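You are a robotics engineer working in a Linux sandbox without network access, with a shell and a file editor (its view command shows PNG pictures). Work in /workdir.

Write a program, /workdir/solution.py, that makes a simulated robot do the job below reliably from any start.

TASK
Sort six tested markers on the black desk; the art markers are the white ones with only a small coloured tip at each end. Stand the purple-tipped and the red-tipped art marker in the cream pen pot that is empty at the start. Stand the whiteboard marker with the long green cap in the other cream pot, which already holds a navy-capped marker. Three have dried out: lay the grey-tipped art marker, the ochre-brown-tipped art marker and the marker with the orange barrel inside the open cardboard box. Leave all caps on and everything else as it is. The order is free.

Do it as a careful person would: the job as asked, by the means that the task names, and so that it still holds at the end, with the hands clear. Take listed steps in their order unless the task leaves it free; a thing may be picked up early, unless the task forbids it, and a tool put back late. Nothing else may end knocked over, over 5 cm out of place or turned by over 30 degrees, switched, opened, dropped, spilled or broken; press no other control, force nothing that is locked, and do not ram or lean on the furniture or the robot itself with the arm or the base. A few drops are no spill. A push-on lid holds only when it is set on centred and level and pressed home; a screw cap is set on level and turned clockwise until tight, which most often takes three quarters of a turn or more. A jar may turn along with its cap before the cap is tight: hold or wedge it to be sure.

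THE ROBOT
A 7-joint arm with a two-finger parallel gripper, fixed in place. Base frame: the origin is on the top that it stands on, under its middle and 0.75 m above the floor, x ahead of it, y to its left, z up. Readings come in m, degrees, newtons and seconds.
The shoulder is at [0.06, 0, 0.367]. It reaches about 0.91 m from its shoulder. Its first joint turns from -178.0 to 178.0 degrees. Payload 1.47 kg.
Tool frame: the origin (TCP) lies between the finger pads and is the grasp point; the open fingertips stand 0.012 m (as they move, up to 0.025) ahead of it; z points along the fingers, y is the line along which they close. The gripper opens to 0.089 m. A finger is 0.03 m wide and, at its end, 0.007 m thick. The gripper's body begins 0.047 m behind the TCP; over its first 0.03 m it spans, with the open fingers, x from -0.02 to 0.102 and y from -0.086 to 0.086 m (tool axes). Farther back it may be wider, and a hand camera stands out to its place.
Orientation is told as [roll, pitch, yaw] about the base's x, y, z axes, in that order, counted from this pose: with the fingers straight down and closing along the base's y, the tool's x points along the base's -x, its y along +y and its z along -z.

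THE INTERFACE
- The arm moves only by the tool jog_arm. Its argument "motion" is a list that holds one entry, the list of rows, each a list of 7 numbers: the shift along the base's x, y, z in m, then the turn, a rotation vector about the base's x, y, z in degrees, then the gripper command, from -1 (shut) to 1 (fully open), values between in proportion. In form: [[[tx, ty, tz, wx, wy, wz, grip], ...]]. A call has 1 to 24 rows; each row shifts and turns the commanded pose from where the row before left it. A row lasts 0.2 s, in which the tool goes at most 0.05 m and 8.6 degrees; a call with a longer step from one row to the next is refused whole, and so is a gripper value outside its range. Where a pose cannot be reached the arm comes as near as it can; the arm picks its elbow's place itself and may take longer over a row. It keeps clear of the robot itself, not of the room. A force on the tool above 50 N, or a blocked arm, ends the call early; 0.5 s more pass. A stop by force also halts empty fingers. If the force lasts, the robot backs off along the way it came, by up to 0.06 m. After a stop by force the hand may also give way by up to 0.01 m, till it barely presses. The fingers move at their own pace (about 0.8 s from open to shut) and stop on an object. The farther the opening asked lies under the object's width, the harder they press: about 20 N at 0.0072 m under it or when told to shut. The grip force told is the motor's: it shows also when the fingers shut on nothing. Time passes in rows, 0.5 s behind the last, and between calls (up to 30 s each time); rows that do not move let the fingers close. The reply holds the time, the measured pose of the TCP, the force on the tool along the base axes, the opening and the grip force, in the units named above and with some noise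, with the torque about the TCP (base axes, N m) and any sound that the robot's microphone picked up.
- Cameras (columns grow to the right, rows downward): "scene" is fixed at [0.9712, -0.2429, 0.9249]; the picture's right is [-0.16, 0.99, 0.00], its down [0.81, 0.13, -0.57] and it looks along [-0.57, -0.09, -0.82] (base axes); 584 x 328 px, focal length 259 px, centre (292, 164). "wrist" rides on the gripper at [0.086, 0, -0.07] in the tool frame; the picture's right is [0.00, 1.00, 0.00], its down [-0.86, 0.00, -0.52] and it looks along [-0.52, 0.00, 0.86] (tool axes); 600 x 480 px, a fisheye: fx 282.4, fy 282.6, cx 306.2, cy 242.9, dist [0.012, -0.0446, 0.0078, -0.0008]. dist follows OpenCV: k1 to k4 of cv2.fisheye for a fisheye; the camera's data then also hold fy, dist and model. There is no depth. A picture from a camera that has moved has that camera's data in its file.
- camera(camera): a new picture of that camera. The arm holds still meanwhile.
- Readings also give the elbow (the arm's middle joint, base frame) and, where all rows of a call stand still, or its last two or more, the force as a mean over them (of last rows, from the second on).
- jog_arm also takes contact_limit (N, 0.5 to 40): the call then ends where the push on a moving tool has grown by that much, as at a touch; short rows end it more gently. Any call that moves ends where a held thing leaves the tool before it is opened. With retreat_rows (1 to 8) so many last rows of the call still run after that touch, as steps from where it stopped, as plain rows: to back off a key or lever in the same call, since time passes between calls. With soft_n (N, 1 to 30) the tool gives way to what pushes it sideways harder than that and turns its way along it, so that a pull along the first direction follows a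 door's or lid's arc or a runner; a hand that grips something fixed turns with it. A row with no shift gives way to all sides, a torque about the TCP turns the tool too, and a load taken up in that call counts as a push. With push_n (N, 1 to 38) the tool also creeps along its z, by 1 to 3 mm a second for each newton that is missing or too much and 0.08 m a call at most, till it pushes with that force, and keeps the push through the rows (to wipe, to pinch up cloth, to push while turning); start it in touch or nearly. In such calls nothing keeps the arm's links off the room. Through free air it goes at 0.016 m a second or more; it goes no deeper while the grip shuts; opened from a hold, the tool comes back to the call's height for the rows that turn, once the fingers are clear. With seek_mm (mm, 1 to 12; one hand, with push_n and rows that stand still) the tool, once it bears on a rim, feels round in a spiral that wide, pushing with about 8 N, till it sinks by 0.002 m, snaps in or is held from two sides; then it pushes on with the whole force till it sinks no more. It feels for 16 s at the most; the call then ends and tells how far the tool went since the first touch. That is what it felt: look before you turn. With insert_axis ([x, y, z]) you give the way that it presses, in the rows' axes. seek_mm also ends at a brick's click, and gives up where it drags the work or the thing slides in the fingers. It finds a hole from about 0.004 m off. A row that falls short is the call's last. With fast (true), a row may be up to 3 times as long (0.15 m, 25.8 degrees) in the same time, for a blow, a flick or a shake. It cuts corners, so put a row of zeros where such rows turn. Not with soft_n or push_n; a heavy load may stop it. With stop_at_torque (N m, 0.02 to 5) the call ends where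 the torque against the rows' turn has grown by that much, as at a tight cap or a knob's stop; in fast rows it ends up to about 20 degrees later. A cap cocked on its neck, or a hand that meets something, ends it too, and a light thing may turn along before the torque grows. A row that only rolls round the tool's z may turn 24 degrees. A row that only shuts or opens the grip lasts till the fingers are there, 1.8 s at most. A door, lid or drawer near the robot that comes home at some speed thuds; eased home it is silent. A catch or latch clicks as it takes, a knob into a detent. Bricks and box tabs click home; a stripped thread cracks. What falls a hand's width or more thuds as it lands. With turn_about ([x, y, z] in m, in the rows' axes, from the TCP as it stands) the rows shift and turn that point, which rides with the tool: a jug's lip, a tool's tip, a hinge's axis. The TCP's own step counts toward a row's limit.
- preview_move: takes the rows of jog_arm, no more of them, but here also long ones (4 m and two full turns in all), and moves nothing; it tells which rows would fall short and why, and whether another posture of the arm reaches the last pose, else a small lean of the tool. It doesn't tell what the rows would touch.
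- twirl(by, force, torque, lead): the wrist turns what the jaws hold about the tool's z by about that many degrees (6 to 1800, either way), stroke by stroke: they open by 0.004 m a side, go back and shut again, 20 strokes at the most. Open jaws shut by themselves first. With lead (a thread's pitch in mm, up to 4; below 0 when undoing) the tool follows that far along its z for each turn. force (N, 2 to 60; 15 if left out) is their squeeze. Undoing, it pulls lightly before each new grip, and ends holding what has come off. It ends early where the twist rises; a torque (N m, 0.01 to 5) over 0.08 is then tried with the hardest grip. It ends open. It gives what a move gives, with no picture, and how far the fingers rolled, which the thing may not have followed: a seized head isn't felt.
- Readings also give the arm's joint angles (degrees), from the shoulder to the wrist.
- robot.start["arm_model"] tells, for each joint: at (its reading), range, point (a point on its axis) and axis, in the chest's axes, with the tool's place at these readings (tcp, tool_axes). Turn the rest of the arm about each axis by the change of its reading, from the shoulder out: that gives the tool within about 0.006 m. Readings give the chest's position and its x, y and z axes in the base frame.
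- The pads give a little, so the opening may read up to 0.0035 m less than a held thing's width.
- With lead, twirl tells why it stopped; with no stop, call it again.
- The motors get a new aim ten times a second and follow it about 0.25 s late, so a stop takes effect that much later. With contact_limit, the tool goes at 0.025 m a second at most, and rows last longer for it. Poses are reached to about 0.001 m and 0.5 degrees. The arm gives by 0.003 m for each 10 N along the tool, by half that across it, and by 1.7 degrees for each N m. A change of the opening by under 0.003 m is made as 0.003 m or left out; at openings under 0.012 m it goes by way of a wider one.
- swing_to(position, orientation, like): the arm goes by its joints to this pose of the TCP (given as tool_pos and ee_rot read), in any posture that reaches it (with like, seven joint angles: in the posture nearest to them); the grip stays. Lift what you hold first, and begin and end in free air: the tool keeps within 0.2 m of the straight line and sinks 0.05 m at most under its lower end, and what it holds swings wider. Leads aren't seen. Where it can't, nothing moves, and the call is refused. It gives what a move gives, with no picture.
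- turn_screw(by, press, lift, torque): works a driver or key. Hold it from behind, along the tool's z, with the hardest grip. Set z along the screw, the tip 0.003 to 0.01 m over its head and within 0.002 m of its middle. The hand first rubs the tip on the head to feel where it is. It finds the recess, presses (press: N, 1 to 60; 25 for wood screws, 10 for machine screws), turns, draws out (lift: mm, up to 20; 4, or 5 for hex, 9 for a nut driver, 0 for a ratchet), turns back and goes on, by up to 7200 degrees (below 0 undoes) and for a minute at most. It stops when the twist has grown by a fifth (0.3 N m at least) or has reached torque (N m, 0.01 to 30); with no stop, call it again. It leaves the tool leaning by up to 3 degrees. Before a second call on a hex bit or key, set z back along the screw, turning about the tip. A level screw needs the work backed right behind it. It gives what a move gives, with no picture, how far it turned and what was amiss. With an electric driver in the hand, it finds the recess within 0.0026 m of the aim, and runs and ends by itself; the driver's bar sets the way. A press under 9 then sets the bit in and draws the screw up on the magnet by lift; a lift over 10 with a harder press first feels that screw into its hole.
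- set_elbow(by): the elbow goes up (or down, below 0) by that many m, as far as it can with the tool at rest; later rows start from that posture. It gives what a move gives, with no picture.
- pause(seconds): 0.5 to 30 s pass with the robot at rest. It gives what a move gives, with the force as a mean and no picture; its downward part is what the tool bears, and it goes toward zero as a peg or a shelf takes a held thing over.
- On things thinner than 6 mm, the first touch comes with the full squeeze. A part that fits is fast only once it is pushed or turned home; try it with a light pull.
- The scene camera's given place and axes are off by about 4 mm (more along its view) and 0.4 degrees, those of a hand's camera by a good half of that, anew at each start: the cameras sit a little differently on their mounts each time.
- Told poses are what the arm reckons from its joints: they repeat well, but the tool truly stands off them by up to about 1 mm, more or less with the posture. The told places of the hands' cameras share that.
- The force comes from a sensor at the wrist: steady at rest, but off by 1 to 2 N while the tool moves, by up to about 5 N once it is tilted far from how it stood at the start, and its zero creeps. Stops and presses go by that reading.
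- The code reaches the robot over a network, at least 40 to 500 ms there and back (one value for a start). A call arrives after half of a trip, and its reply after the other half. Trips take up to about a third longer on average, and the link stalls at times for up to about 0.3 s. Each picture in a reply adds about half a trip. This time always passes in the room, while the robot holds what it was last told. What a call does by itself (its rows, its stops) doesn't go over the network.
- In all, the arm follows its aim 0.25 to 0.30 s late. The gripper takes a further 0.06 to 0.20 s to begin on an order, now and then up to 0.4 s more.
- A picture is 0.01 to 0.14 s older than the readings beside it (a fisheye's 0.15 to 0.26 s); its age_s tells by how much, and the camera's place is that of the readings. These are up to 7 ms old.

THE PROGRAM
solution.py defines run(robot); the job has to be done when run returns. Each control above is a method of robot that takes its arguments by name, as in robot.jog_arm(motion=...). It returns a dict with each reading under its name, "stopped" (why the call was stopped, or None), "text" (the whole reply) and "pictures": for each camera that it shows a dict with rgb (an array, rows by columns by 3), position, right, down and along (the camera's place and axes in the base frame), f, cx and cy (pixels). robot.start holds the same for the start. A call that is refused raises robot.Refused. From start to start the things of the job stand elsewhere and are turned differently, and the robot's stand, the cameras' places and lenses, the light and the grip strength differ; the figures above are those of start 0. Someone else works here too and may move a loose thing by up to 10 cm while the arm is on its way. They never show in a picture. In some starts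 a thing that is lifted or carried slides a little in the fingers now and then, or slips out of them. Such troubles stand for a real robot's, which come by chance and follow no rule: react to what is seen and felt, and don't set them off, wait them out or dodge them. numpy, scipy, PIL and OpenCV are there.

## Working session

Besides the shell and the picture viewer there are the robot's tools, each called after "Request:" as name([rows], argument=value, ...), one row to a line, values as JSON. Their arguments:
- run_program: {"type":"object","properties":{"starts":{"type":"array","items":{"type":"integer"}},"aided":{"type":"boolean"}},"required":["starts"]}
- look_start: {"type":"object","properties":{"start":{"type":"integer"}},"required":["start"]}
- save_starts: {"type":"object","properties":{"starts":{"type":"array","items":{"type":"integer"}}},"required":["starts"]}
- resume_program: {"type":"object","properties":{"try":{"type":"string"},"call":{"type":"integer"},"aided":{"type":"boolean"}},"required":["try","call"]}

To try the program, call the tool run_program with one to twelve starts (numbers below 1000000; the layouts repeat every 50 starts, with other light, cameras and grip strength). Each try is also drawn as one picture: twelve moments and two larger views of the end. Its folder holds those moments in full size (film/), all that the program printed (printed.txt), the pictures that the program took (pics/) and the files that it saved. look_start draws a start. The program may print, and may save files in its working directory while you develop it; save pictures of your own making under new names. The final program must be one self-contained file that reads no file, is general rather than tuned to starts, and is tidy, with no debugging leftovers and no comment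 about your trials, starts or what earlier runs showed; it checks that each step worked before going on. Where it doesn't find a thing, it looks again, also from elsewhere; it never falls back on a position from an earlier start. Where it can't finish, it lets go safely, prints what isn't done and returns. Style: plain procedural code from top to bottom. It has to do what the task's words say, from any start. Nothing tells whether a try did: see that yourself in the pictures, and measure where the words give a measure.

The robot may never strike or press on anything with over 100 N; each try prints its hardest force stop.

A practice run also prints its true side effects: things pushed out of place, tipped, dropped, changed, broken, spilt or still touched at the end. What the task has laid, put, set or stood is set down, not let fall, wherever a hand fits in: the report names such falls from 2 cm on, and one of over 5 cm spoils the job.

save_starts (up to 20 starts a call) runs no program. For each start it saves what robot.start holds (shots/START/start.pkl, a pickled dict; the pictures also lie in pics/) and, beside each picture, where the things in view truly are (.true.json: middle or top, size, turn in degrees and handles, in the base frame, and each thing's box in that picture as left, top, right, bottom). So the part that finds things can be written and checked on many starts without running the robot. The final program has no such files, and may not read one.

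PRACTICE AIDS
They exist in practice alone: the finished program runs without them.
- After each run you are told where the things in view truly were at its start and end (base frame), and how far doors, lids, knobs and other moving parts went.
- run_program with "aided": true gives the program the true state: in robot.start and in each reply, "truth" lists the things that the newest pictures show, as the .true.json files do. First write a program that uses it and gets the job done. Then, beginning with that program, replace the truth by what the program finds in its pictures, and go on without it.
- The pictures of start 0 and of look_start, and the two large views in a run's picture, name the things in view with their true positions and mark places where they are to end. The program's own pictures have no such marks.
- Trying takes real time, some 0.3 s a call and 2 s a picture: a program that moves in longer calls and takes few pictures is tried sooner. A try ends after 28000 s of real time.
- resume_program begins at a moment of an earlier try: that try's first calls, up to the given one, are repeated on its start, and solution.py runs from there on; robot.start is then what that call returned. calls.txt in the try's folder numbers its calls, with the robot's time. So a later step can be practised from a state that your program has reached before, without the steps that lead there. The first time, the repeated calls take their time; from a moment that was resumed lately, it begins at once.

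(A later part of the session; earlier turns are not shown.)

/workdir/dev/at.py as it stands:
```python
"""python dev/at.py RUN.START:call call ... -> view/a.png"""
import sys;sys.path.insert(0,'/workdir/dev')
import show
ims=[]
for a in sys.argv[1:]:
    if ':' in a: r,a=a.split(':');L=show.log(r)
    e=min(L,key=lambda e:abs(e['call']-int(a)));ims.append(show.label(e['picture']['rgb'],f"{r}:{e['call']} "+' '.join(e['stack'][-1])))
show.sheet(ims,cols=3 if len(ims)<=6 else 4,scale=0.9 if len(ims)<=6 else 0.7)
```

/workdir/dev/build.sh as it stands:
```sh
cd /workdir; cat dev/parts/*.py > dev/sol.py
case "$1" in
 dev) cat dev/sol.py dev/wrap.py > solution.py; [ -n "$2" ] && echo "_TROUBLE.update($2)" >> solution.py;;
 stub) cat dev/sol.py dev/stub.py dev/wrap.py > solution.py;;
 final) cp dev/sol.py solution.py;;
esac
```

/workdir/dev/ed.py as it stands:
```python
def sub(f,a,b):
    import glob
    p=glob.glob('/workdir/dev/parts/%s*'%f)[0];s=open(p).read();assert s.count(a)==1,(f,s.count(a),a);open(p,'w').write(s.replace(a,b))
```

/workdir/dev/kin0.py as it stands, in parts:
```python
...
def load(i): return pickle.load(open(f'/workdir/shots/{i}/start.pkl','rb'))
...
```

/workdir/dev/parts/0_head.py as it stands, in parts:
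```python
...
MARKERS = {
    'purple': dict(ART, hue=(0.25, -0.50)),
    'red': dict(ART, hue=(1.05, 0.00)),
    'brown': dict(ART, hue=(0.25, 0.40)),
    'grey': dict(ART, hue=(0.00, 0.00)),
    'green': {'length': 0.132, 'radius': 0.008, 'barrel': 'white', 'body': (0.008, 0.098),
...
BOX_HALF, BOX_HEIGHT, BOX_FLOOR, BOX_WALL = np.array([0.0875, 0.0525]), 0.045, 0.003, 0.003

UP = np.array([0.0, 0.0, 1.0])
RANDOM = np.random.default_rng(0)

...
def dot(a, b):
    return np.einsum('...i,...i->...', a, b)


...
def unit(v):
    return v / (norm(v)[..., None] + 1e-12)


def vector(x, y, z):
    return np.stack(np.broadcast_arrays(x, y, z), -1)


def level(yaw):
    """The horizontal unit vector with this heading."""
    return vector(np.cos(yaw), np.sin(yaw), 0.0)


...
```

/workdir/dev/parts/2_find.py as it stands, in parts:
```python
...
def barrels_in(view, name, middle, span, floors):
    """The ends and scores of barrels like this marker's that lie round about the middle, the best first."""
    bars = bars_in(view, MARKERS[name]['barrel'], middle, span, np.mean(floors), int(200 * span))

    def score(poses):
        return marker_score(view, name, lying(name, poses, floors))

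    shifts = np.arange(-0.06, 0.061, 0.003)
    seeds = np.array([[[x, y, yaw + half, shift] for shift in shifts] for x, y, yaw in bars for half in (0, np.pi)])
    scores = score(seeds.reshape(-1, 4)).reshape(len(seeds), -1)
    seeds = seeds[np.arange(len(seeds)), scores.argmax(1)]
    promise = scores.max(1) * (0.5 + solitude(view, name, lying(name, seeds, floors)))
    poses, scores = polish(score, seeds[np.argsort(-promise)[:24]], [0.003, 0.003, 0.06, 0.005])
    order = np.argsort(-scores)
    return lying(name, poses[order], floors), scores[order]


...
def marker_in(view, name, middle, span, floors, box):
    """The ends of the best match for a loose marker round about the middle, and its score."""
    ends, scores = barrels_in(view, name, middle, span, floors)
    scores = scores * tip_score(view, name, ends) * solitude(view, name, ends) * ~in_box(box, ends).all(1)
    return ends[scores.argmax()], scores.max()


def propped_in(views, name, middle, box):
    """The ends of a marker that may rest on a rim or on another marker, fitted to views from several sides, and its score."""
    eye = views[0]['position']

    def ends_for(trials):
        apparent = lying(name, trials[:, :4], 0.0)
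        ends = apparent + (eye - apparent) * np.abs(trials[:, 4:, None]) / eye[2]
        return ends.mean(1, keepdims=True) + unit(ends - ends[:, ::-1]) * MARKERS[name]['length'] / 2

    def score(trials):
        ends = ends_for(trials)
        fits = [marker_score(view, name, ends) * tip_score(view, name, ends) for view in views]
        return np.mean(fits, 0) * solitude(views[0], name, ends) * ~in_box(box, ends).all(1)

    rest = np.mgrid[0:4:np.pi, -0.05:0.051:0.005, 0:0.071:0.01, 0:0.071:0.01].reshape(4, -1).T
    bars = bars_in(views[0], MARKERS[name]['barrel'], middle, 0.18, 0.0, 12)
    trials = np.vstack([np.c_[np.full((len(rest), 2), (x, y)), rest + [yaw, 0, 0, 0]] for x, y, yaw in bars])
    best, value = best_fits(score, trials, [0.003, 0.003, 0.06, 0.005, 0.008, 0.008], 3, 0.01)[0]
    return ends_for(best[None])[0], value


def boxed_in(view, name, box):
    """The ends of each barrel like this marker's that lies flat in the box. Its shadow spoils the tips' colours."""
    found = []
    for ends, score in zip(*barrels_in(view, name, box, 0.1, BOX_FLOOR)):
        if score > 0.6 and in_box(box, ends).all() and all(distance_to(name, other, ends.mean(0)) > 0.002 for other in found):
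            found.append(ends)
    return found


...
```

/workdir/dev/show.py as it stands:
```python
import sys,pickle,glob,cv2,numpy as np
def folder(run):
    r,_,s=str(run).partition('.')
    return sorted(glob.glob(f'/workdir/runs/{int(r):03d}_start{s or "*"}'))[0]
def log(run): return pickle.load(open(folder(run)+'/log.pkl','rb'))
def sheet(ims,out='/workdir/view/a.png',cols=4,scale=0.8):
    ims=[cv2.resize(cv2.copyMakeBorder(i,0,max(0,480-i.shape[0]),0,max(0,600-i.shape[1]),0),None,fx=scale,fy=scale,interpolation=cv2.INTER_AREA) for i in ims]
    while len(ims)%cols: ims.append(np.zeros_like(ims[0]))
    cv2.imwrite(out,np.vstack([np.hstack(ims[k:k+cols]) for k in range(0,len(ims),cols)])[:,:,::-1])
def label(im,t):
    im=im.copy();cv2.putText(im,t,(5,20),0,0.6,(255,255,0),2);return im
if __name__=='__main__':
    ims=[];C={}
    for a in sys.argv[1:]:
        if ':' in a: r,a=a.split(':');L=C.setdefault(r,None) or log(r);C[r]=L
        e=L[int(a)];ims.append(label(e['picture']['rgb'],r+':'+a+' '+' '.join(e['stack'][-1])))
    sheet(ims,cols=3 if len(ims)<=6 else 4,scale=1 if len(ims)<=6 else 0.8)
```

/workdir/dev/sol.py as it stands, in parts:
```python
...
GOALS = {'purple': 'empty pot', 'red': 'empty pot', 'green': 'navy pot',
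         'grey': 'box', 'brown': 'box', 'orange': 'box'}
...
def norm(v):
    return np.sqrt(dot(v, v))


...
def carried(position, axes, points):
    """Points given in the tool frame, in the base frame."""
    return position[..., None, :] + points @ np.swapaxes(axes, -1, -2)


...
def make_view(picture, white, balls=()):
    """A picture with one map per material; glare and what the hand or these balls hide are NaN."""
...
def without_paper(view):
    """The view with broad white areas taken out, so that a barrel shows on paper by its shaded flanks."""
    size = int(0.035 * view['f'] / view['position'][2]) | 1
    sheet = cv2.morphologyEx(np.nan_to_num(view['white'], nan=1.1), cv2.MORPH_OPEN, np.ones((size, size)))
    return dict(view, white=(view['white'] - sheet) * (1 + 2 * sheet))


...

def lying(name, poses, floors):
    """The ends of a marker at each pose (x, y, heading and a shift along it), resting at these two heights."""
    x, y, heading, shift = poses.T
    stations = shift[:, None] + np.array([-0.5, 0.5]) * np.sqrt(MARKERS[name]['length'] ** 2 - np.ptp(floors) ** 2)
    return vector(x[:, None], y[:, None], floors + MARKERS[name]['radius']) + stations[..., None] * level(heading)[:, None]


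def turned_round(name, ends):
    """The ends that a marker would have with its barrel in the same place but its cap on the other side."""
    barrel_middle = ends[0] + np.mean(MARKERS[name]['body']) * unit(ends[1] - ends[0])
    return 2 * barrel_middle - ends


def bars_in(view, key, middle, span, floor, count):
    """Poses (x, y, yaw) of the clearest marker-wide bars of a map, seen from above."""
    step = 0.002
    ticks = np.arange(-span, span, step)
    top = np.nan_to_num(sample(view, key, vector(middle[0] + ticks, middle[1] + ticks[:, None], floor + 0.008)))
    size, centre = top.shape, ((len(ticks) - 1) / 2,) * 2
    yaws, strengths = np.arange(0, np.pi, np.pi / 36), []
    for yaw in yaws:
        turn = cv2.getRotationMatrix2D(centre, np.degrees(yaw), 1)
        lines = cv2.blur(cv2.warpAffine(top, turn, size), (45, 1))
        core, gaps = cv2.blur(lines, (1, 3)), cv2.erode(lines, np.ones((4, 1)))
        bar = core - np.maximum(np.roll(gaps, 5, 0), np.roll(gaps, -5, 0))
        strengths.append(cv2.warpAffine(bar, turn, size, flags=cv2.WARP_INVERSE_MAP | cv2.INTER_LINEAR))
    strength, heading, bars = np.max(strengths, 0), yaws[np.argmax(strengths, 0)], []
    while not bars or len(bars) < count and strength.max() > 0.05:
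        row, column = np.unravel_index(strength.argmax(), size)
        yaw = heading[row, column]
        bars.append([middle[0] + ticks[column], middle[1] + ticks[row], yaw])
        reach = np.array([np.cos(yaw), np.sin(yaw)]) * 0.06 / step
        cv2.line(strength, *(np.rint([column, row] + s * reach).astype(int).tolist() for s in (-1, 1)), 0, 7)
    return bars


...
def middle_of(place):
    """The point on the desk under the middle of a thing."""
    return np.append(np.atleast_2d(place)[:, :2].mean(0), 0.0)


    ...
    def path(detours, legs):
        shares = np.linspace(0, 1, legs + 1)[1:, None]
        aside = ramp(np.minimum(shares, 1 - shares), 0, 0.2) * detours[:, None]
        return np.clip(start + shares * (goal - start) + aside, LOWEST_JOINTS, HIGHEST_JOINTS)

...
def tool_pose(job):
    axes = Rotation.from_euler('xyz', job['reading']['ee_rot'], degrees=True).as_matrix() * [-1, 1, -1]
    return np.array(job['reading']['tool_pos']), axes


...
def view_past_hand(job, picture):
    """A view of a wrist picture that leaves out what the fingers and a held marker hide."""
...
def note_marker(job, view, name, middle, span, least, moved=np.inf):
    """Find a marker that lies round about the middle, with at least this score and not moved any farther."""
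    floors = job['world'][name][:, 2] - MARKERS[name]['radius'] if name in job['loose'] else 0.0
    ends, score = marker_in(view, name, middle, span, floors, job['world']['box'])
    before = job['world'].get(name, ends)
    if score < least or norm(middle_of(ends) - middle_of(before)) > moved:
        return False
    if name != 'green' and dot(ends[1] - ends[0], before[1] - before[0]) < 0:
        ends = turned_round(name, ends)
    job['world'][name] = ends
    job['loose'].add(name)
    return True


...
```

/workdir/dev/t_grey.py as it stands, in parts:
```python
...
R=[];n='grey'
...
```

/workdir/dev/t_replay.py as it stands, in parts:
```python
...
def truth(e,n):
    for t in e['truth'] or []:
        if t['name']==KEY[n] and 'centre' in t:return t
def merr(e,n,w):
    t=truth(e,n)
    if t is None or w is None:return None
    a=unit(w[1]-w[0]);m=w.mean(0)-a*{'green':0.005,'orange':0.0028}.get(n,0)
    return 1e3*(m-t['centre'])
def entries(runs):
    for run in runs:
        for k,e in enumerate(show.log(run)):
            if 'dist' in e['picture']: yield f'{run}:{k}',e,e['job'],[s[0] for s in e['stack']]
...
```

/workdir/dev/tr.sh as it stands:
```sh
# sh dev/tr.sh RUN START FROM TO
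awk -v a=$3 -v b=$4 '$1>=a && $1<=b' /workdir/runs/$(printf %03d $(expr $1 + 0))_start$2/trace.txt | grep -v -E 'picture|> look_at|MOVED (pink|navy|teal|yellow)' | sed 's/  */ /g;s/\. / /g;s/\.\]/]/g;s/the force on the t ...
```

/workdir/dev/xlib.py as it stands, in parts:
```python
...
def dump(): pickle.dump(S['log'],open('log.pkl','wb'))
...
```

View /workdir/view/a.png

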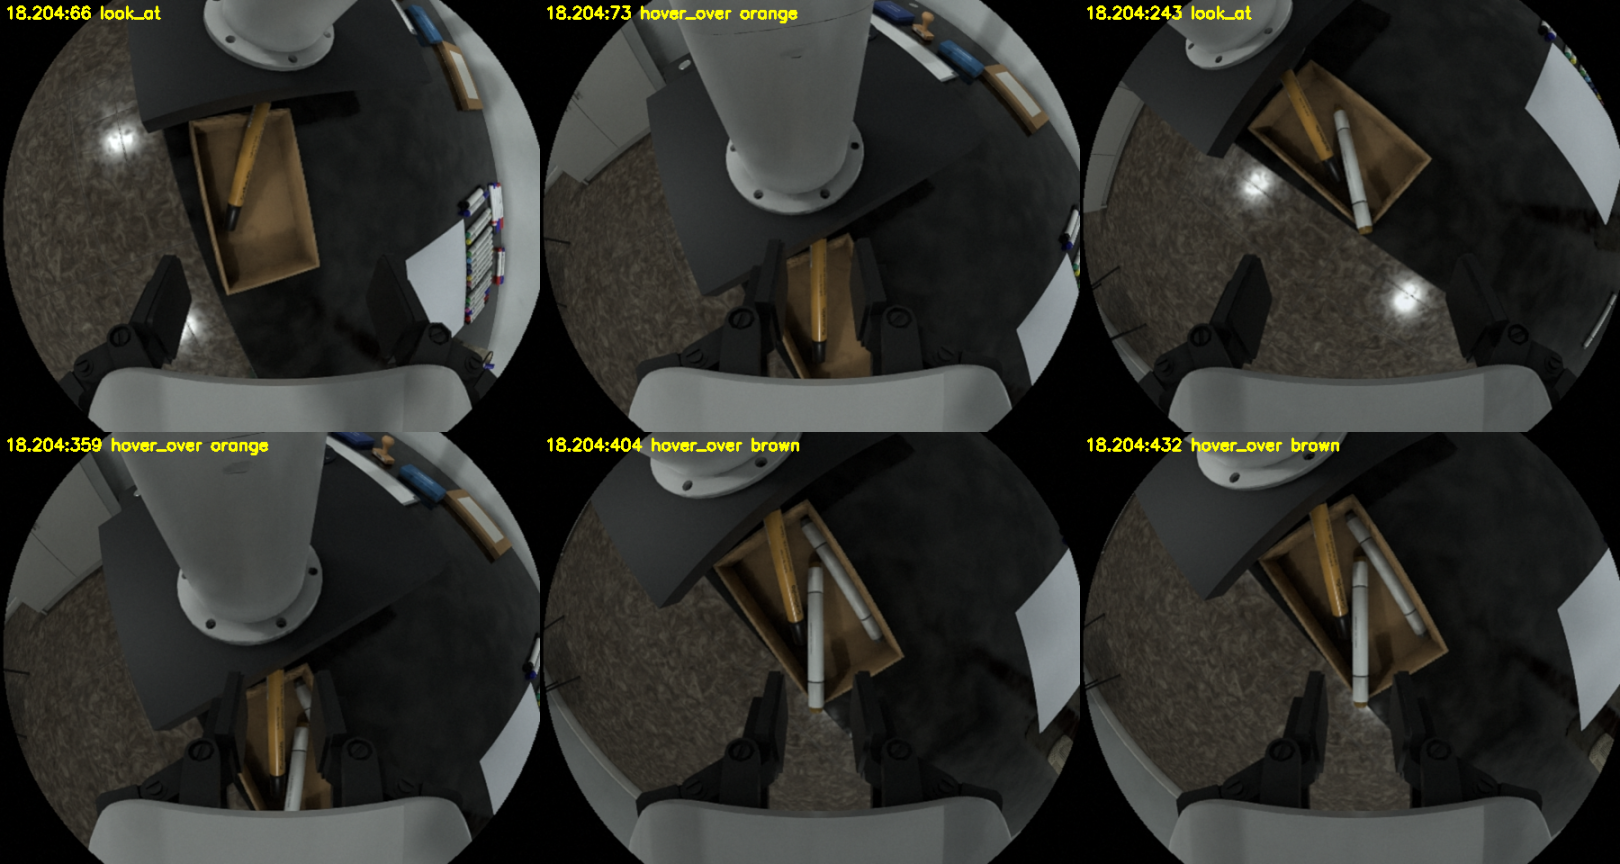

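```bash
cd /workdir; python - <<'E'
import sys; sys.path.insert(0,'dev')
from ed import sub
sub('1', '''def lying(name, poses, floors):
    """The ends of a marker at each pose (x, y, heading and a shift along it), resting at these two heights."""
    x, y, heading, shift = poses.T
    stations = shift[:, None] + np.array([-0.5, 0.5]) * np.sqrt(MARKERS[name]['length'] ** 2 - np.ptp(floors) ** 2)
    return vector(x[:, None], y[:, None], floors + MARKERS[name]['radius']) + stations[..., None] * level(heading)[:, None]
''', '''def on_floor(floor, x, y):
    """Points on a plane, which is given by its slopes along x and y and its height at the origin."""
    return vector(x, y, floor[0] * x + floor[1] * y + floor[2])


def floor_under(name, ends):
    """The plane on which a marker lies."""
    run_xy, rise = ends[1, :2] - ends[0, :2], ends[1, 2] - ends[0, 2]
    slopes = run_xy * rise / dot(run_xy, run_xy)
    return np.append(slopes, ends[0, 2] - MARKERS[name]['radius'] - dot(slopes, ends[0, :2]))


def lying(name, poses, floor):
    """The ends of a marker that lies on a plane at each pose: x, y, heading and a shift along it."""
    x, y, heading, shift = poses.T
    along = unit(on_floor(floor * [1, 1, 0], np.cos(heading), np.sin(heading)))
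    stations = shift[:, None] + np.array([-0.5, 0.5]) * MARKERS[name]['length']
    return on_floor(floor, x, y)[:, None] + MARKERS[name]['radius'] * UP + stations[..., None] * along[:, None]
''')
sub('1', "vector(middle[0] + ticks, middle[1] + ticks[:, None], floor + 0.008)))", "on_floor(floor, middle[0] + ticks, middle[1] + ticks[:, None]) + 0.008 * UP))")
sub('1', '''bars of a map, seen from above."""''', '''bars of a map that lie on a plane."""''')
sub('0', "UP = np.array([0.0, 0.0, 1.0])\n", "UP, DESK = np.array([0.0, 0.0, 1.0]), np.zeros(3)\n")
s=open('dev/parts/2_find.py').read().replace('np.mean(floors)','floor').replace('floors','floor').replace("trials[:, :4], 0.0)","trials[:, :4], DESK)").replace("middle, 0.18, 0.0, 12)","middle, 0.18, DESK, 12)").replace("box, 0.1, BOX_FLOOR)","box, 0.1, BOX_FLOOR * UP)")
open('dev/parts/2_find.py','w').write(s)
sub('6', """    floors = job['world'][name][:, 2] - MARKERS[name]['radius'] if name in job['loose'] else 0.0
    ends, score = marker_in(view, name, middle, span, floors, job['world']['box'])
""", """    floor = floor_under(name, job['world'][name]) if name in job['loose'] else DESK
    ends, score = marker_in(view, name, middle, span, floor, job['world']['box'])
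""")
E
sh dev/build.sh dev "move=0.06"; grep -n "floor" dev/parts/2_find.py; python - <<'E'
import sys,time;sys.path.insert(0,'/workdir/dev')
from t_replay import *
e=[e for e in show.log('18.204') if e['call']==73][0];j=e['job']
v=without_paper(view_past_hand(j,e['picture']));print(j['world']['orange']*1e3)
w,s=marker_in(v,'orange',middle_of(j['world']['orange']),0.14,floor_under('orange',j['world']['orange']),j['world']['box']);print(w*1e3,s,turned_round('orange',w)*1e3)
E
```

```text
38:def barrels_in(view, name, middle, span, floor):
40:    bars = bars_in(view, MARKERS[name]['barrel'], middle, span, floor, int(200 * span))
43:        return marker_score(view, name, lying(name, poses, floor))
49:    promise = scores.max(1) * (0.5 + solitude(view, name, lying(name, seeds, floor)))
52:    return lying(name, poses[order], floor), scores[order]
60:def marker_in(view, name, middle, span, floor, box):
62:    ends, scores = barrels_in(view, name, middle, span, floor)
[[226.8 -71.6  20.6]
 [109.1  -4.1  77.1]]
[[225.5 -69.2  21.5]
 [108.8  -0.   78. ]] 0.863506922191809 [[126.3 -10.4  69.6]
 [243.  -79.6  13.1]]
```

Request:
run_program(starts=[202,207,214,227,238,236], aided=true)

```text
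start 202: the program ran to its end; ended at 480 s after 260 calls; force stops 0; side effects: none; picture: runs/019_start202/film.png
truly, at the start (base frame, m): purple-tipped art marker middle [0.64, 0.07, 0.007], turned 0.0 degrees; front pen pot middle [0.86, 0.247, 0.057], turned 159.0 degrees; green-capped Fernsteep whiteboard marker middle [0.73, 0.082, 0.008], turned 0.0 degrees; back pen pot middle [0.807, 0.378, 0.057], turned 20.0 degrees; brown-tipped art marker middle [0.82, 0.03, 0.007], turned 0.0 degrees; cardboard box top [0.283, 0.102, 0.003], turned 137.0 degrees; orange permanent marker middle [0.56, 0.082, 0.008], turned 0.0 degrees; grey-tipped art marker middle [0.89, 0.03, 0.007], turned 0.0 degrees; red-tipped art marker middle [0.69, -0.06, 0.007], turned 90.0 degrees; cardboard box middle [0.283, 0.102, 0.023], turned 137.0 degrees
truly, at the end (base frame, m): purple-tipped art marker middle [0.865, 0.262, 0.079], turned -75.0 degrees; front pen pot middle [0.86, 0.247, 0.057], turned 159.0 degrees; green-capped Fernsteep whiteboard marker middle [0.791, 0.387, 0.074], turned 130.0 degrees; back pen pot middle [0.807, 0.377, 0.057], turned 20.0 degrees; brown-tipped art marker middle [0.298, 0.115, 0.011], turned -133.0 degrees; cardboard box top [0.283, 0.103, 0.003], turned 138.0 degrees; orange permanent marker middle [0.266, 0.078, 0.012], turned 47.0 degrees; grey-tipped art marker middle [0.276, 0.091, 0.011], turned -133.0 degrees; red-tipped art marker middle [0.848, 0.239, 0.079], turned -68.0 degrees; fine end cap middle [0.32, 0.051, 0.011], turned -133.0 degrees; fine end cap middle [0.342, 0.074, 0.011], turned -133.0 degrees; cardboard box middle [0.283, 0.103, 0.023], turned 138.0 degrees; chisel end cap middle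 [0.254, 0.155, 0.011], turned 47.0 degrees; chisel end cap middle [0.231, 0.132, 0.011], turned 47.0 degrees; marker cap middle [0.221, 0.119, 0.012], turned 47.0 degrees; spare paper sheet middle [0.55, 0.275, 0.0], its own corners [[0.4, 0.173, 0.0], [0.697, 0.168, 0.0], [0.701, 0.378, 0.0], [0.404, 0.383, 0.0]], 100% lying open
cpu 57 real 566

start 207: the program ran to its end; ended at 479 s after 259 calls; force stops 0; side effects: none; picture: runs/019_start207/film.png
truly, at the start (base frame, m): purple-tipped art marker middle [0.54, 0.07, 0.007], turned 0.0 degrees; front pen pot middle [0.815, 0.235, 0.057], turned 143.0 degrees; green-capped Fernsteep whiteboard marker middle [0.63, 0.082, 0.008], turned 0.0 degrees; back pen pot middle [0.707, 0.378, 0.057], turned 20.0 degrees; brown-tipped art marker middle [0.72, 0.03, 0.007], turned 0.0 degrees; cardboard box top [0.241, 0.074, 0.003], turned -158.0 degrees; orange permanent marker middle [0.46, 0.082, 0.008], turned 0.0 degrees; grey-tipped art marker middle [0.79, 0.03, 0.007], turned 0.0 degrees; red-tipped art marker middle [0.59, -0.06, 0.007], turned 90.0 degrees; chisel end cap middle [0.54, 0.01, 0.007], turned 180.0 degrees; marker cap middle [0.46, 0.143, 0.008], turned 0.0 degrees; fine end cap middle [0.53, -0.06, 0.007], turned 90.0 degrees; fine end cap middle [0.54, 0.13, 0.007], turned 0.0 degrees; cardboard box middle [0.241, 0.074, 0.023], turned -158.0 degrees
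truly, at the end (base frame, m): purple-tipped art marker middle [0.834, 0.239, 0.079], turned -82.0 degrees; front pen pot middle [0.815, 0.235, 0.057], turned 143.0 degrees; green-capped Fernsteep whiteboard marker middle [0.703, 0.397, 0.064], turned -15.0 degrees; back pen pot middle [0.707, 0.378, 0.057], turned 20.0 degrees; brown-tipped art marker middle [0.243, 0.073, 0.011], turned 110.0 degrees; cardboard box top [0.241, 0.077, 0.003], turned -157.0 degrees; orange permanent marker middle [0.25, 0.052, 0.012], turned -69.0 degrees; grey-tipped art marker middle [0.23, 0.106, 0.011], turned 114.0 degrees; red-tipped art marker middle [0.805, 0.229, 0.079], turned -67.0 degrees; chisel end cap middle [0.285, 0.13, 0.011], turned -66.0 degrees; chisel end cap middle [0.3, 0.094, 0.011], turned -70.0 degrees; cardboard box middle [0.241, 0.077, 0.023], turned -157.0 degrees; marker cap middle [0.306, 0.074, 0.012], turned -69.0 degrees; fine end cap middle [0.175, 0.082, 0.011], turned 114.0 degrees; fine end cap middle [0.187, 0.052, 0.011], turned 110.0 degrees; paper sheet middle [0.448, 0.278, 0.001], its own corners [[0.3, 0.173, 0.0], [0.597, 0.174, 0.002], [0.596, 0.383, 0.002], [0.299, 0.383, 0.001]], 100% lying open
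cpu 54 real 561

start 214: the program ran to its end; ended at 420 s after 206 calls; force stops 0; side effects: none; picture: runs/019_start214/film.png
truly, at the start (base frame, m): purple-tipped art marker middle [0.51, 0.23, 0.007], turned 180.0 degrees; front pen pot middle [0.303, 0.103, 0.057], turned 150.0 degrees; green-capped Fernsteep whiteboard marker middle [0.42, 0.217, 0.008], turned 180.0 degrees; back pen pot middle [0.342, -0.078, 0.057], turned -160.0 degrees; brown-tipped art marker middle [0.33, 0.27, 0.007], turned 180.0 degrees; cardboard box top [0.845, 0.199, 0.003], turned 60.0 degrees; orange permanent marker middle [0.59, 0.217, 0.008], turned 180.0 degrees; grey-tipped art marker middle [0.26, 0.27, 0.007], turned 180.0 degrees; red-tipped art marker middle [0.46, 0.36, 0.007], turned -90.0 degrees; marker cap middle [0.42, 0.164, 0.008], turned 180.0 degrees; chisel end cap middle [0.51, 0.29, 0.007], turned 0.0 degrees; fine end cap middle [0.33, 0.21, 0.007], turned 180.0 degrees; chisel end cap middle [0.4, 0.36, 0.007], turned 90.0 degrees; fine end cap middle [0.51, 0.17, 0.007], turned 180.0 degrees; chisel end cap middle [0.33, 0.33, 0.007], turned 0.0 degrees; fine end cap middle [0.52, 0.36, 0.007], turned -90.0 degrees
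truly, at the end (base frame, m): purple-tipped art marker middle [0.306, 0.096, 0.08], turned -69.0 degrees; front pen pot middle [0.303, 0.103, 0.057], turned 150.0 degrees; green-capped Fernsteep whiteboard marker middle [0.342, -0.066, 0.061], turned 94.0 degrees; back pen pot middle [0.342, -0.078, 0.057], turned -160.0 degrees; brown-tipped art marker middle [0.849, 0.196, 0.011], turned -32.0 degrees; cardboard box top [0.84, 0.203, 0.003], turned 59.0 degrees; orange permanent marker middle [0.816, 0.219, 0.012], turned 148.0 degrees; grey-tipped art marker middle [0.864, 0.191, 0.011], turned -33.0 degrees; red-tipped art marker middle [0.295, 0.126, 0.079], turned 171.0 degrees; fine end cap middle [0.295, 0.126, 0.14], turned 171.0 degrees; chisel end cap middle [0.305, 0.096, 0.14], turned 111.0 degrees; marker cap middle [0.317, -0.061, 0.107], turned 94.0 degrees; marker cap middle [0.318, -0.103, 0.118], turned -178.0 degrees; navy-capped Dolmiska whiteboard marker middle [0.326, -0.078, 0.066], turned -178.0 degrees; spare paper sheet middle [0.6, 0.025, 0.0], its own corners [[0.75, 0.127, 0.0], [0.453, 0.132, 0.0], [0.449, -0.078, 0.0], [0.746, -0.083, 0.0]], 100% lying open; paper sheet middle [0.602, 0.022, 0.001], its own corners [[0.75, 0.127, 0.0], [0.453, 0.126, 0.002], [0.454, -0.084, 0.002], [0.751, -0.083, 0.001]], 100% lying open
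cpu 45 real 494

start 227: the program ran to its end; ended at 456 s after 245 calls; force stops 0; side effects: none; picture: runs/019_start227/film.png
truly, at the start (base frame, m): purple-tipped art marker middle [0.333, 0.431, 0.007], turned 45.0 degrees; front pen pot middle [0.418, 0.709, 0.057], turned 163.0 degrees; green-capped Fernsteep whiteboard marker middle [0.387, 0.504, 0.008], turned 45.0 degrees; back pen pot middle [0.233, 0.767, 0.057], turned 65.0 degrees; brown-tipped art marker middle [0.488, 0.53, 0.007], turned 45.0 degrees; cardboard box top [0.222, 0.184, 0.003], turned 159.0 degrees; orange permanent marker middle [0.267, 0.384, 0.008], turned 45.0 degrees; grey-tipped art marker middle [0.538, 0.58, 0.007], turned 45.0 degrees; red-tipped art marker middle [0.46, 0.375, 0.007], turned 135.0 degrees; fine end cap middle [0.417, 0.332, 0.007], turned 135.0 degrees; cardboard box middle [0.222, 0.184, 0.023], turned 159.0 degrees
truly, at the end (base frame, m): purple-tipped art marker middle [0.43, 0.724, 0.079], turned -22.0 degrees; front pen pot middle [0.418, 0.709, 0.057], turned 163.0 degrees; green-capped Fernsteep whiteboard marker middle [0.219, 0.769, 0.065], turned 48.0 degrees; back pen pot middle [0.233, 0.767, 0.057], turned 65.0 degrees; brown-tipped art marker middle [0.221, 0.163, 0.011], turned 65.0 degrees; cardboard box top [0.223, 0.186, 0.003], turned 160.0 degrees; orange permanent marker middle [0.229, 0.202, 0.012], turned -109.0 degrees; grey-tipped art marker middle [0.224, 0.178, 0.012], turned -115.0 degrees; red-tipped art marker middle [0.413, 0.705, 0.079], turned -35.0 degrees; fine end cap middle [0.278, 0.152, 0.012], turned -115.0 degrees; marker cap middle [0.287, 0.183, 0.012], turned -109.0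 degrees; chisel end cap middle [0.275, 0.137, 0.011], turned -115.0 degrees; cardboard box middle [0.223, 0.186, 0.023], turned 160.0 degrees; fine end cap middle [0.166, 0.188, 0.011], turned 65.0 degrees; chisel end cap middle [0.169, 0.203, 0.012], turned 65.0 degrees; spare paper sheet middle [0.124, 0.513, 0.0], its own corners [[0.09, 0.334, 0.0], [0.304, 0.541, 0.0], [0.158, 0.692, 0.0], [-0.056, 0.486, 0.0]], 100% lying open
cpu 54 real 562

start 238: the program ran to its end; ended at 492 s after 228 calls; force stops 0; side effects: none; picture: runs/019_start238/film.png
truly, at the start (base frame, m): purple-tipped art marker middle [0.431, -0.332, 0.007], turned -45.0 degrees; front pen pot middle [0.683, -0.418, 0.057], turned 107.0 degrees; green-capped Fernsteep whiteboard marker middle [0.504, -0.387, 0.008], turned -45.0 degrees; back pen pot middle [0.767, -0.233, 0.057], turned -25.0 degrees; brown-tipped art marker middle [0.53, -0.488, 0.007], turned -45.0 degrees; cardboard box top [0.135, -0.19, 0.003], turned 52.0 degrees; orange permanent marker middle [0.384, -0.267, 0.008], turned -45.0 degrees; grey-tipped art marker middle [0.58, -0.537, 0.007], turned -45.0 degrees; red-tipped art marker middle [0.375, -0.46, 0.007], turned 45.0 degrees; chisel end cap middle [0.521, 0.044, 0.007], turned 139.0 degrees; chisel end cap middle [0.533, 0.033, 0.007], turned 139.0 degrees; chisel end cap middle [0.556, 0.011, 0.007], turned 138.0 degrees; chisel end cap middle [0.568, -0.001, 0.007], turned 137.0 degrees; paper sheet middle [0.514, -0.12, 0.001], its own corners [[0.334, -0.089, 0.0], [0.545, -0.299, 0.002], [0.693, -0.15, 0.002], [0.482, 0.059, 0.001]], 100% lying open; spare paper sheet middle [0.513, -0.124, 0.0], its own corners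 [[0.334, -0.09, 0.0], [0.541, -0.304, 0.0], [0.692, -0.158, 0.0], [0.485, 0.056, 0.0]], 100% lying open; chisel end cap middle [0.579, -0.012, 0.007], turned 137.0 degrees
truly, at the end (base frame, m): purple-tipped art marker middle [0.697, -0.424, 0.079], turned -126.0 degrees; front pen pot middle [0.683, -0.418, 0.057], turned 107.0 degrees; green-capped Fernsteep whiteboard marker middle [0.767, -0.217, 0.065], turned -37.0 degrees; back pen pot middle [0.767, -0.233, 0.057], turned -25.0 degrees; brown-tipped art marker middle [0.15, -0.209, 0.011], turned 145.0 degrees; cardboard box top [0.137, -0.193, 0.003], turned 53.0 degrees; orange permanent marker middle [0.115, -0.18, 0.012], turned -40.0 degrees; grey-tipped art marker middle [0.128, -0.188, 0.011], turned 140.0 degrees; red-tipped art marker middle [0.67, -0.414, 0.079], turned -117.0 degrees; fine end cap middle [0.116, -0.258, 0.011], turned 145.0 degrees; fine end cap middle [0.09, -0.234, 0.011], turned 140.0 degrees; cardboard box middle [0.137, -0.193, 0.023], turned 53.0 degrees; chisel end cap middle [0.185, -0.16, 0.011], turned -35.0 degrees; chisel end cap middle [0.166, -0.142, 0.011], turned -40.0 degrees; marker cap middle [0.154, -0.133, 0.012], turned -40.0 degrees; spare paper sheet middle [0.513, -0.124, 0.0], its own corners [[0.334, -0.09, 0.0], [0.541, -0.304, 0.0], [0.692, -0.158, 0.0], [0.485, 0.056, 0.0]], 100% lying open
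cpu 52 real 538

start 236: the program ran to its end; ended at 463 s after 219 calls; force stops 0; side effects: none; picture: runs/019_start236/film.png
truly, at the start (base frame, m): purple-tipped art marker middle [0.51, 0.23, 0.007], turned 180.0 degrees; front pen pot middle [0.282, 0.119, 0.057], turned 80.0 degrees; green-capped Fernsteep whiteboard marker middle [0.42, 0.217, 0.008], turned 180.0 degrees; back pen pot middle [0.342, -0.078, 0.057], turned -160.0 degrees; brown-tipped art marker middle [0.33, 0.27, 0.007], turned 180.0 degrees; cardboard box top [0.842, 0.225, 0.003], turned 58.0 degrees; orange permanent marker middle [0.59, 0.217, 0.008], turned 180.0 degrees; grey-tipped art marker middle [0.26, 0.27, 0.007], turned 180.0 degrees; red-tipped art marker middle [0.46, 0.36, 0.007], turned -90.0 degrees; chisel end cap middle [0.26, 0.33, 0.007], turned 0.0 degrees; chisel end cap middle [0.33, 0.33, 0.007], turned 0.0 degrees; chisel end cap middle [0.4, 0.36, 0.007], turned 90.0 degrees
truly, at the end (base frame, m): purple-tipped art marker middle [0.28, 0.122, 0.08], turned -54.0 degrees; front pen pot middle [0.282, 0.119, 0.057], turned 80.0 degrees; green-capped Fernsteep whiteboard marker middle [0.345, -0.067, 0.061], turned 113.0 degrees; back pen pot middle [0.342, -0.078, 0.057], turned -160.0 degrees; brown-tipped art marker middle [0.851, 0.223, 0.011], turned -34.0 degrees; cardboard box top [0.841, 0.226, 0.003], turned 58.0 degrees; orange permanent marker middle [0.87, 0.207, 0.012], turned -35.0 degrees; grey-tipped art marker middle [0.829, 0.236, 0.011], turned -34.0 degrees; red-tipped art marker middle [0.288, 0.097, 0.079], turned 61.0 degrees; chisel end cap middle [0.28, 0.122, 0.14], turned 126.0 degrees;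 fine end cap middle [0.288, 0.097, 0.14], turned 61.0 degrees; marker cap middle [0.321, -0.057, 0.107], turned 113.0 degrees; marker cap middle [0.318, -0.103, 0.118], turned -178.0 degrees; navy-capped Dolmiska whiteboard marker middle [0.326, -0.078, 0.066], turned -178.0 degrees; spare paper sheet middle [0.6, 0.025, 0.0], its own corners [[0.75, 0.127, 0.0], [0.453, 0.132, 0.0], [0.449, -0.078, 0.0], [0.746, -0.083, 0.0]], 100% lying open; paper sheet middle [0.602, 0.022, 0.001], its own corners [[0.75, 0.127, 0.0], [0.453, 0.126, 0.002], [0.454, -0.084, 0.002], [0.751, -0.083, 0.001]], 100% lying open
cpu 48 real 539
```

```bash
cd /workdir; cat > dev/sum.sh <<'E'
# sh dev/sum.sh RUN : one-screen summary of the traces
for d in /workdir/runs/$(printf %03d $(expr $1 + 0))_start*; do
echo "== $(basename $d) $(tail -1 $d/trace.txt | awk '{print $1" calls "$2" s"}') $(cat $d/printed.txt | tr '\n' ' ' | cut -c1-${2:-300})"
grep -E "TEST|MOVED .*(pot|box)|SLID|STOP (the|stopped in row [0-9]:)|REACH|NOT SEEN|< (pick_up|hover_over|lower_onto|put_down|check_inside|find_again|find_nearby|find_markers).* False|> (find_again)|lower_onto desk" $d/trace.txt | sed 's/  */ /g;s/\. / /g;s/\.\]/]/g' | cut -c1-130 | head -${3:-14}
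done
E
sh dev/sum.sh 19 300 24
```

```text
== 019_start202 260 calls 480.3 s cpu 57 real 566 
138 246.5 SLID [[-21.438, -0.0, 6.499], [70.587, -0.0, 101.131]] [[-5.649, 0.0, 25.247], [41.583, 0.0, 148.507]]
151 263.5 jog [0.769 0.361 0.242] [ 26 58 -0 51 10 47 156] w 0.0159 F [ 0.4 1.1 -0.7] STOP stopped in row 8: the force on the tool
152 268.0 < lower_onto navy pot False 
156 272.6 SLID [[-5.649, 0.0, 25.247], [41.583, 0.0, 148.507]] [[-17.136, 0.0, 6.605], [51.312, 0.0, 119.471]]
184 330.3 TESTMOVE brown [0.022 0.011 0 ] 0.21
== 019_start207 259 calls 479.1 s cpu 54 real 561 
 75 133.6 TESTMOVE empty pot [0.058 0.026 0 ] -0.44
 77 137.0 < lower_onto empty pot False 
152 275.8 TESTMOVE navy pot [-0.086 0.026 0 ] 0.38
155 279.6 < lower_onto navy pot False 
164 289.1 TESTMOVE box [0.046 0.012 0 ] 0.25
== 019_start214 206 calls 419.7 s cpu 45 real 494 
 53 91.9 TESTMOVE grey [0.084 0.018 0 ] 0.39
123 238.3 TESTMOVE navy pot [ 0.056 -0.063 0 ] 0.02
171 343.9 TESTMOVE empty pot [0.061 0.01 0 ] 0.33
== 019_start227 245 calls 456.1 s cpu 54 real 562 
 72 125.4 TESTMOVE empty pot [-0.063 -0.008 0 ] -0.50
 75 131.8 < lower_onto empty pot False 
166 304.6 TESTMOVE brown [-0.062 0.05 0 ] 0.19
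214 398.8 TESTMOVE grey [ 0.045 -0.057 0 ] 0.29
== 019_start236 219 calls 462.6 s cpu 48 real 539 
 41 74.7 TESTMOVE empty pot [-0.095 -0.02 0 ] 0.20
130 268.1 TESTMOVE navy pot [ 0.028 -0.032 0 ] 0.10
133 276.1 < lower_onto navy pot False 
== 019_start238 228 calls 491.1 s cpu 52 real 538 
 91 186.0 TESTMOVE red [-0.008 -0.036 0 ] -0.39
```

```bash
cd /workdir; sh dev/tr.sh 19 202 124 166 | grep -v "standing_in\|note_contents"; python dev/at.py 19.202:129 138 145 149 156 160
```

```text
124 218.1 swing [0.729 0.032 0.154] [ -24 63 23 62 26 69 -112] w 0.0314 
126 221.6 < has_stayed empty pot True 0.70 
126 221.6 < note_marker green True 0.84 ERR mm [-2.3 -1.4 0 ] yaw -0.3 tilt 90/90
126 221.6 < hover_over green True 
127 221.6 jog [0.726 0.03 0.07 ] [ -23 72 23 59 25 64 -117] w 0.0314 F [-0.8 1.2 -0.9] 
128 227.5 jog [0.728 0.03 0.028] [ -21 79 22 52 24 64 -117] w 0.0318 F [-1.7 1.2 1.6] 
129 231.1 jog [0.728 0.03 0.028] [ -21 79 23 52 24 65 -117] w 0.0314 F [-0.5 0.9 0.1] 
130 232.1 jog [0.728 0.03 0.028] [ -21 79 23 52 24 65 -117] w 0.0159 F [-0.4 1.4 0.1] 
131 233.3 jog [0.727 0.03 0.153] [ -25 63 24 63 25 69 -112] w 0.0159 F [-0.6 1.2 -1 ] 
131 235.3 < pick_up green True 
131 235.3 > put_down navy pot
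131 235.3 < plan_rest green navy pot ([-0.02, 0.001, 2.227, 0.003, -0.004, 0.0], 0.325) 
132 235.3 swing [0.716 0.098 0.15 ] [-13 61 20 60 16 70 -85] w 0.0159 
133 239.1 swing [0.718 0.147 0.163] [ -2 59 15 57 7 71 -59] w 0.0159 
134 240.6 swing [0.723 0.199 0.193] [ 10 57 10 54 -1 71 -33] w 0.0159 
135 241.9 swing [0.724 0.26 0.237] [ 21 55 5 50 -10 72 -6] w 0.0159 
136 243.3 swing [0.729 0.321 0.309] [ 33 53 -4 45 -17 70 19] w 0.0159 
138 246.5 SLID [[-21.438, -0.0, 6.499], [70.587, -0.0, 101.131]] [[-5.649, 0.0, 25.247], [41.583, 0.0, 148.507]]
138 246.5 < note_held None ERR mm [ 6.4 -5.6 -27 ] yaw -19.6 tilt 140/122
138 246.5 < note_container navy pot True 0.66 ERR mm [-1.3 -0.6]
138 246.5 < plan_rest green navy pot ([-0.014, 0.004, 2.333, 0.0, -0.02, -0.001], 0.048) 
138 246.5 > lower_onto navy pot
139 246.5 REFUSED swing_to it found no way there; nothing moved
140 246.5 swing [0.736 0.33 0.309] [32 53 -6 46 -8 67 52] w 0.0159 
141 250.1 swing [0.743 0.342 0.315] [29 54 -3 45 -4 64 88] w 0.0159 
142 251.6 REFUSED swing_to it found no way there; nothing moved
143 251.6 swing [0.753 0.349 0.324] [ 29 54 -5 43 6 62 122] w 0.0159 
144 253.3 swing [0.763 0.356 0.336] [ 27 54 -4 43 12 59 157] w 0.0159 
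146 255.9 < note_held None ERR mm [ 6.8 6.1 -21.8] yaw -6.3 tilt 176/173
146 255.9 < still_in_line navy pot True 
147 255.9 jog [0.766 0.358 0.278] [ 27 56 -4 50 13 51 156] w 0.0159 F [ 0.3 1.3 -1.2] 
149 261.9 < note_held None ERR mm [ 7.6 5.6 -21.6] yaw -6.0 tilt 176/173
149 261.9 < has_stayed navy pot True 0.64 
149 261.9 < still_in_line navy pot True 
150 261.9 jog [0.767 0.359 0.272] [ 27 56 -4 50 13 50 155] w 0.0159 F [ 0.4 1.2 -1.1] 
151 263.5 jog [0.769 0.361 0.242] [ 26 58 -0 51 10 47 156] w 0.0159 F [ 0.4 1.1 -0.7] STOP stopped in row 8: 
152 265.8 jog [0.761 0.357 0.336] [ 26 54 -1 44 10 59 158] w 0.0159 F [ 0.2 1.1 -1.2] 
152 268.0 < lower_onto navy pot False 
153 268.0 swing [0.771 0.359 0.334] [ 21 56 7 42 7 57 114] w 0.0159 
154 269.9 swing [0.782 0.358 0.334] [19 57 11 41 8 54 68] w 0.0159 
156 272.6 SLID [[-5.649, 0.0, 25.247], [41.583, 0.0, 148.507]] [[-17.136, 0.0, 6.605], [51.312, 0.0, 119.471]]
156 272.6 < note_held None ERR mm [-0.8 1.4 -0.4] yaw 48.9 tilt 141/141
156 272.6 < note_container navy pot True 0.57 ERR mm [0.8 2.2]
156 272.6 < plan_rest green navy pot ([-0.014, 0.012, 2.278, 0.004, -0.009, 0.004], 0.287) 
156 272.6 > lower_onto navy pot
157 272.6 swing [0.788 0.359 0.323] [ 20 58 8 41 9 53 114] w 0.0159 
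158 276.1 swing [0.793 0.358 0.313] [ 21 59 6 41 11 51 159] w 0.0159 
160 278.9 < note_held None ERR mm [1.6 0.4 0.3] yaw 82.3 tilt 175/175
160 278.9 < still_in_line navy pot True 
161 278.9 jog [0.792 0.362 0.255] [ 21 60 6 49 12 42 156] w 0.0159 F [ 0.4 1.2 -1.5] 
163 284.9 < note_held None ERR mm [ 0.9 0.8 -0 ] yaw 81.7 tilt 175/175
163 284.9 < has_stayed navy pot True 0.71 
163 284.9 < still_in_line navy pot True 
164 284.9 jog [0.791 0.362 0.25 ] [ 21 60 6 51 12 40 156] w 0.0159 F [ 0.5 1.2 -1.2] 
165 286.6 jog [0.786 0.369 0.137] [ 22 70 6 51 14 31 154] w 0.0159 F [ 0.3 1.1 -1.6] 
166 292.2 jog [0.786 0.369 0.137] [ 22 70 6 51 14 31 154] w 0.0218 F [ 0.2 1.2 -1.3] 
```

View /workdir/view/a.png

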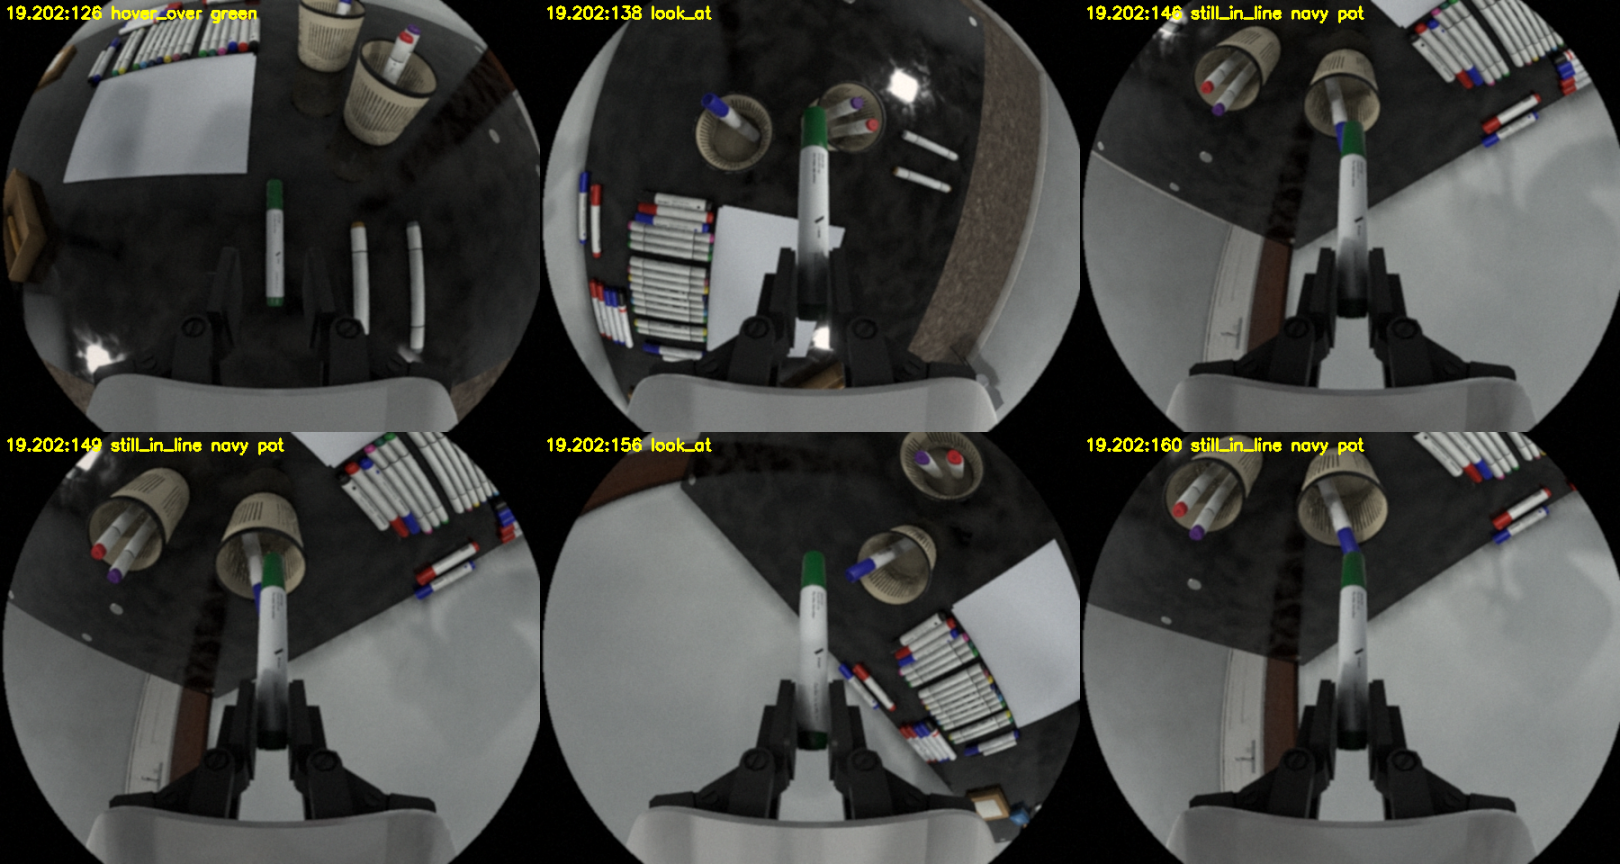

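```bash
cd /workdir; cat > dev/mk_held.py <<'E'
import sys;sys.path.insert(0,'/workdir/dev')
from t_replay import *
import pickle,glob,os
S=[]
for d in sorted(glob.glob('/workdir/runs/01[15689]_start*')):
    r,s=os.path.basename(d).split('_start')
    for tag,e,job,st in entries([f'{r}.{s}']):
        n=job['held']
        if not n or truth(e,n) is None:continue
        w=carried(*tool_pose(job),job['in hand']);err=merr(e,n,w);t=truth(e,n);a=unit(w[1]-w[0]);tl=np.degrees(np.arccos(a[2]))
        if norm(err)<4.5 and min(abs(tl-t['tilt']),abs(180-tl-t['tilt']))<2:
            S.append(dict(tag=tag,name=n,picture=e['picture'],white=job['white'],pose=tool_pose(job),ends=job['in hand'],where=st[-1]))
rng=np.random.default_rng(0);out=[]
for n in GOALS:
    s=[x for x in S if x['name']==n];print(n,len(s));out+=[s[k] for k in rng.permutation(len(s))[:40]]
pickle.dump(out,open('/tmp/held.pkl','wb'))
E
python dev/mk_held.py
cat > dev/t_held2.py <<'E'
import sys;sys.path.insert(0,'/workdir/dev')
import sol,pickle
from sol import *
np.set_printoptions(precision=1,suppress=True,linewidth=200)
def perturb(ends,slide,turn):
    along=unit(ends[1]-ends[0]);pivot=ends[0]+dot([0,0,0.018]-ends[0],along)*along
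    return (ends-pivot+slide*along)@Rotation.from_rotvec([0,-turn,0]).as_matrix()+pivot
def variant(v,kind):
    w=v['white']
    if 'log' in kind: w=np.log(np.maximum(w,0)/0.1+1)/2.4
    if 'hat' in kind:
        sheet=cv2.morphologyEx(np.nan_to_num(w,nan=1.1),cv2.MORPH_OPEN,np.ones((1,71)));w=(w-sheet)*(1+2*sheet)
    return dict(v,white=w.astype(np.float32))
def test(fn,kind,show=False):
    rng=np.random.default_rng(1);R={}
    for x in pickle.load(open('/tmp/held.pkl','rb')):
        v=variant(make_view(x['picture'],x['white']),kind);ex=perturb(x['ends'],rng.uniform(-0.012,0.012),rng.uniform(-0.3,0.3))
        got=fn(v,x['name'],*x['pose'],ex);same=fn(v,x['name'],*x['pose'],x['ends'])
        r=[1e3*norm(ex-x['ends']).max(),1e3*norm(got-x['ends']).max(),1e3*norm(same-x['ends']).max()]
        R.setdefault({'purple':'art pot','red':'art pot','grey':'art box','brown':'art box'}.get(x['name'],x['name']),[]).append(r)
        if show and (r[1]>15 or r[2]>5):print(x['tag'],x['name'],x['where'],np.round(r))
    for k,r in R.items():
        r=np.array(r);print(kind,k,'before',np.percentile(r[:,0],[50,90]),'after',np.percentile(r[:,1],[50,75,90,97,100]),'false alarms',(r[:,2]>5).sum(),'of',len(r))
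if __name__=='__main__':
    for kind in sys.argv[1:]:test(held_in,kind)
E
(python dev/t_held2.py plain log > /tmp/a.txt & python dev/t_held2.py hat loghat >/tmp/b.txt; wait); cat /tmp/a.txt /tmp/b.txt
```

```text
purple 101
red 94
green 95
grey 100
brown 97
orange 69
plain art pot before [20.3 32.8] after [ 4.6  6.5  8.8 17.4 28.3] false alarms 0 of 80
plain green before [16.8 29.4] after [ 6.8 12.7 21.1 28.2 66.2] false alarms 0 of 40
plain art box before [14.  23.5] after [ 7.9 12.9 22.  25.1 42.3] false alarms 2 of 80
plain orange before [15.6 24.3] after [ 9.4 14.8 21.1 24.1 26.6] false alarms 0 of 40
log art pot before [20.3 32.8] after [ 4.3  6.3  9.5 19.3 28.3] false alarms 0 of 80
log green before [16.8 29.4] after [ 5.7 10.6 16.7 21.6 29.1] false alarms 0 of 40
log art box before [14.  23.5] after [ 7.8 13.2 22.2 27.5 41.3] false alarms 2 of 80
log orange before [15.6 24.3] after [ 8.7 14.8 21.  24.1 27.5] false alarms 0 of 40
hat art pot before [20.3 32.8] after [ 5.1  7.3 16.  45.1 53.4] false alarms 0 of 80
hat green before [16.8 29.4] after [ 8.1 19.2 30.3 62.8 79.6] false alarms 1 of 40
hat art box before [14.  23.5] after [ 7.7 13.7 23.5 33.6 41.8] false alarms 3 of 80
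hat orange before [15.6 24.3] after [ 9.4 14.8 21.1 24.1 26.6] false alarms 0 of 40
loghat art pot before [20.3 32.8] after [ 4.4  6.4  9.1 15.  28.3] false alarms 0 of 80
loghat green before [16.8 29.4] after [ 6.2 10.1 17.9 28.  29.9] false alarms 0 of 40
loghat art box before [14.  23.5] after [ 7.  13.  23.5 32.1 42.8] false alarms 1 of 80
loghat orange before [15.6 24.3] after [ 8.7 14.8 21.  24.1 27.5] false alarms 0 of 40
```

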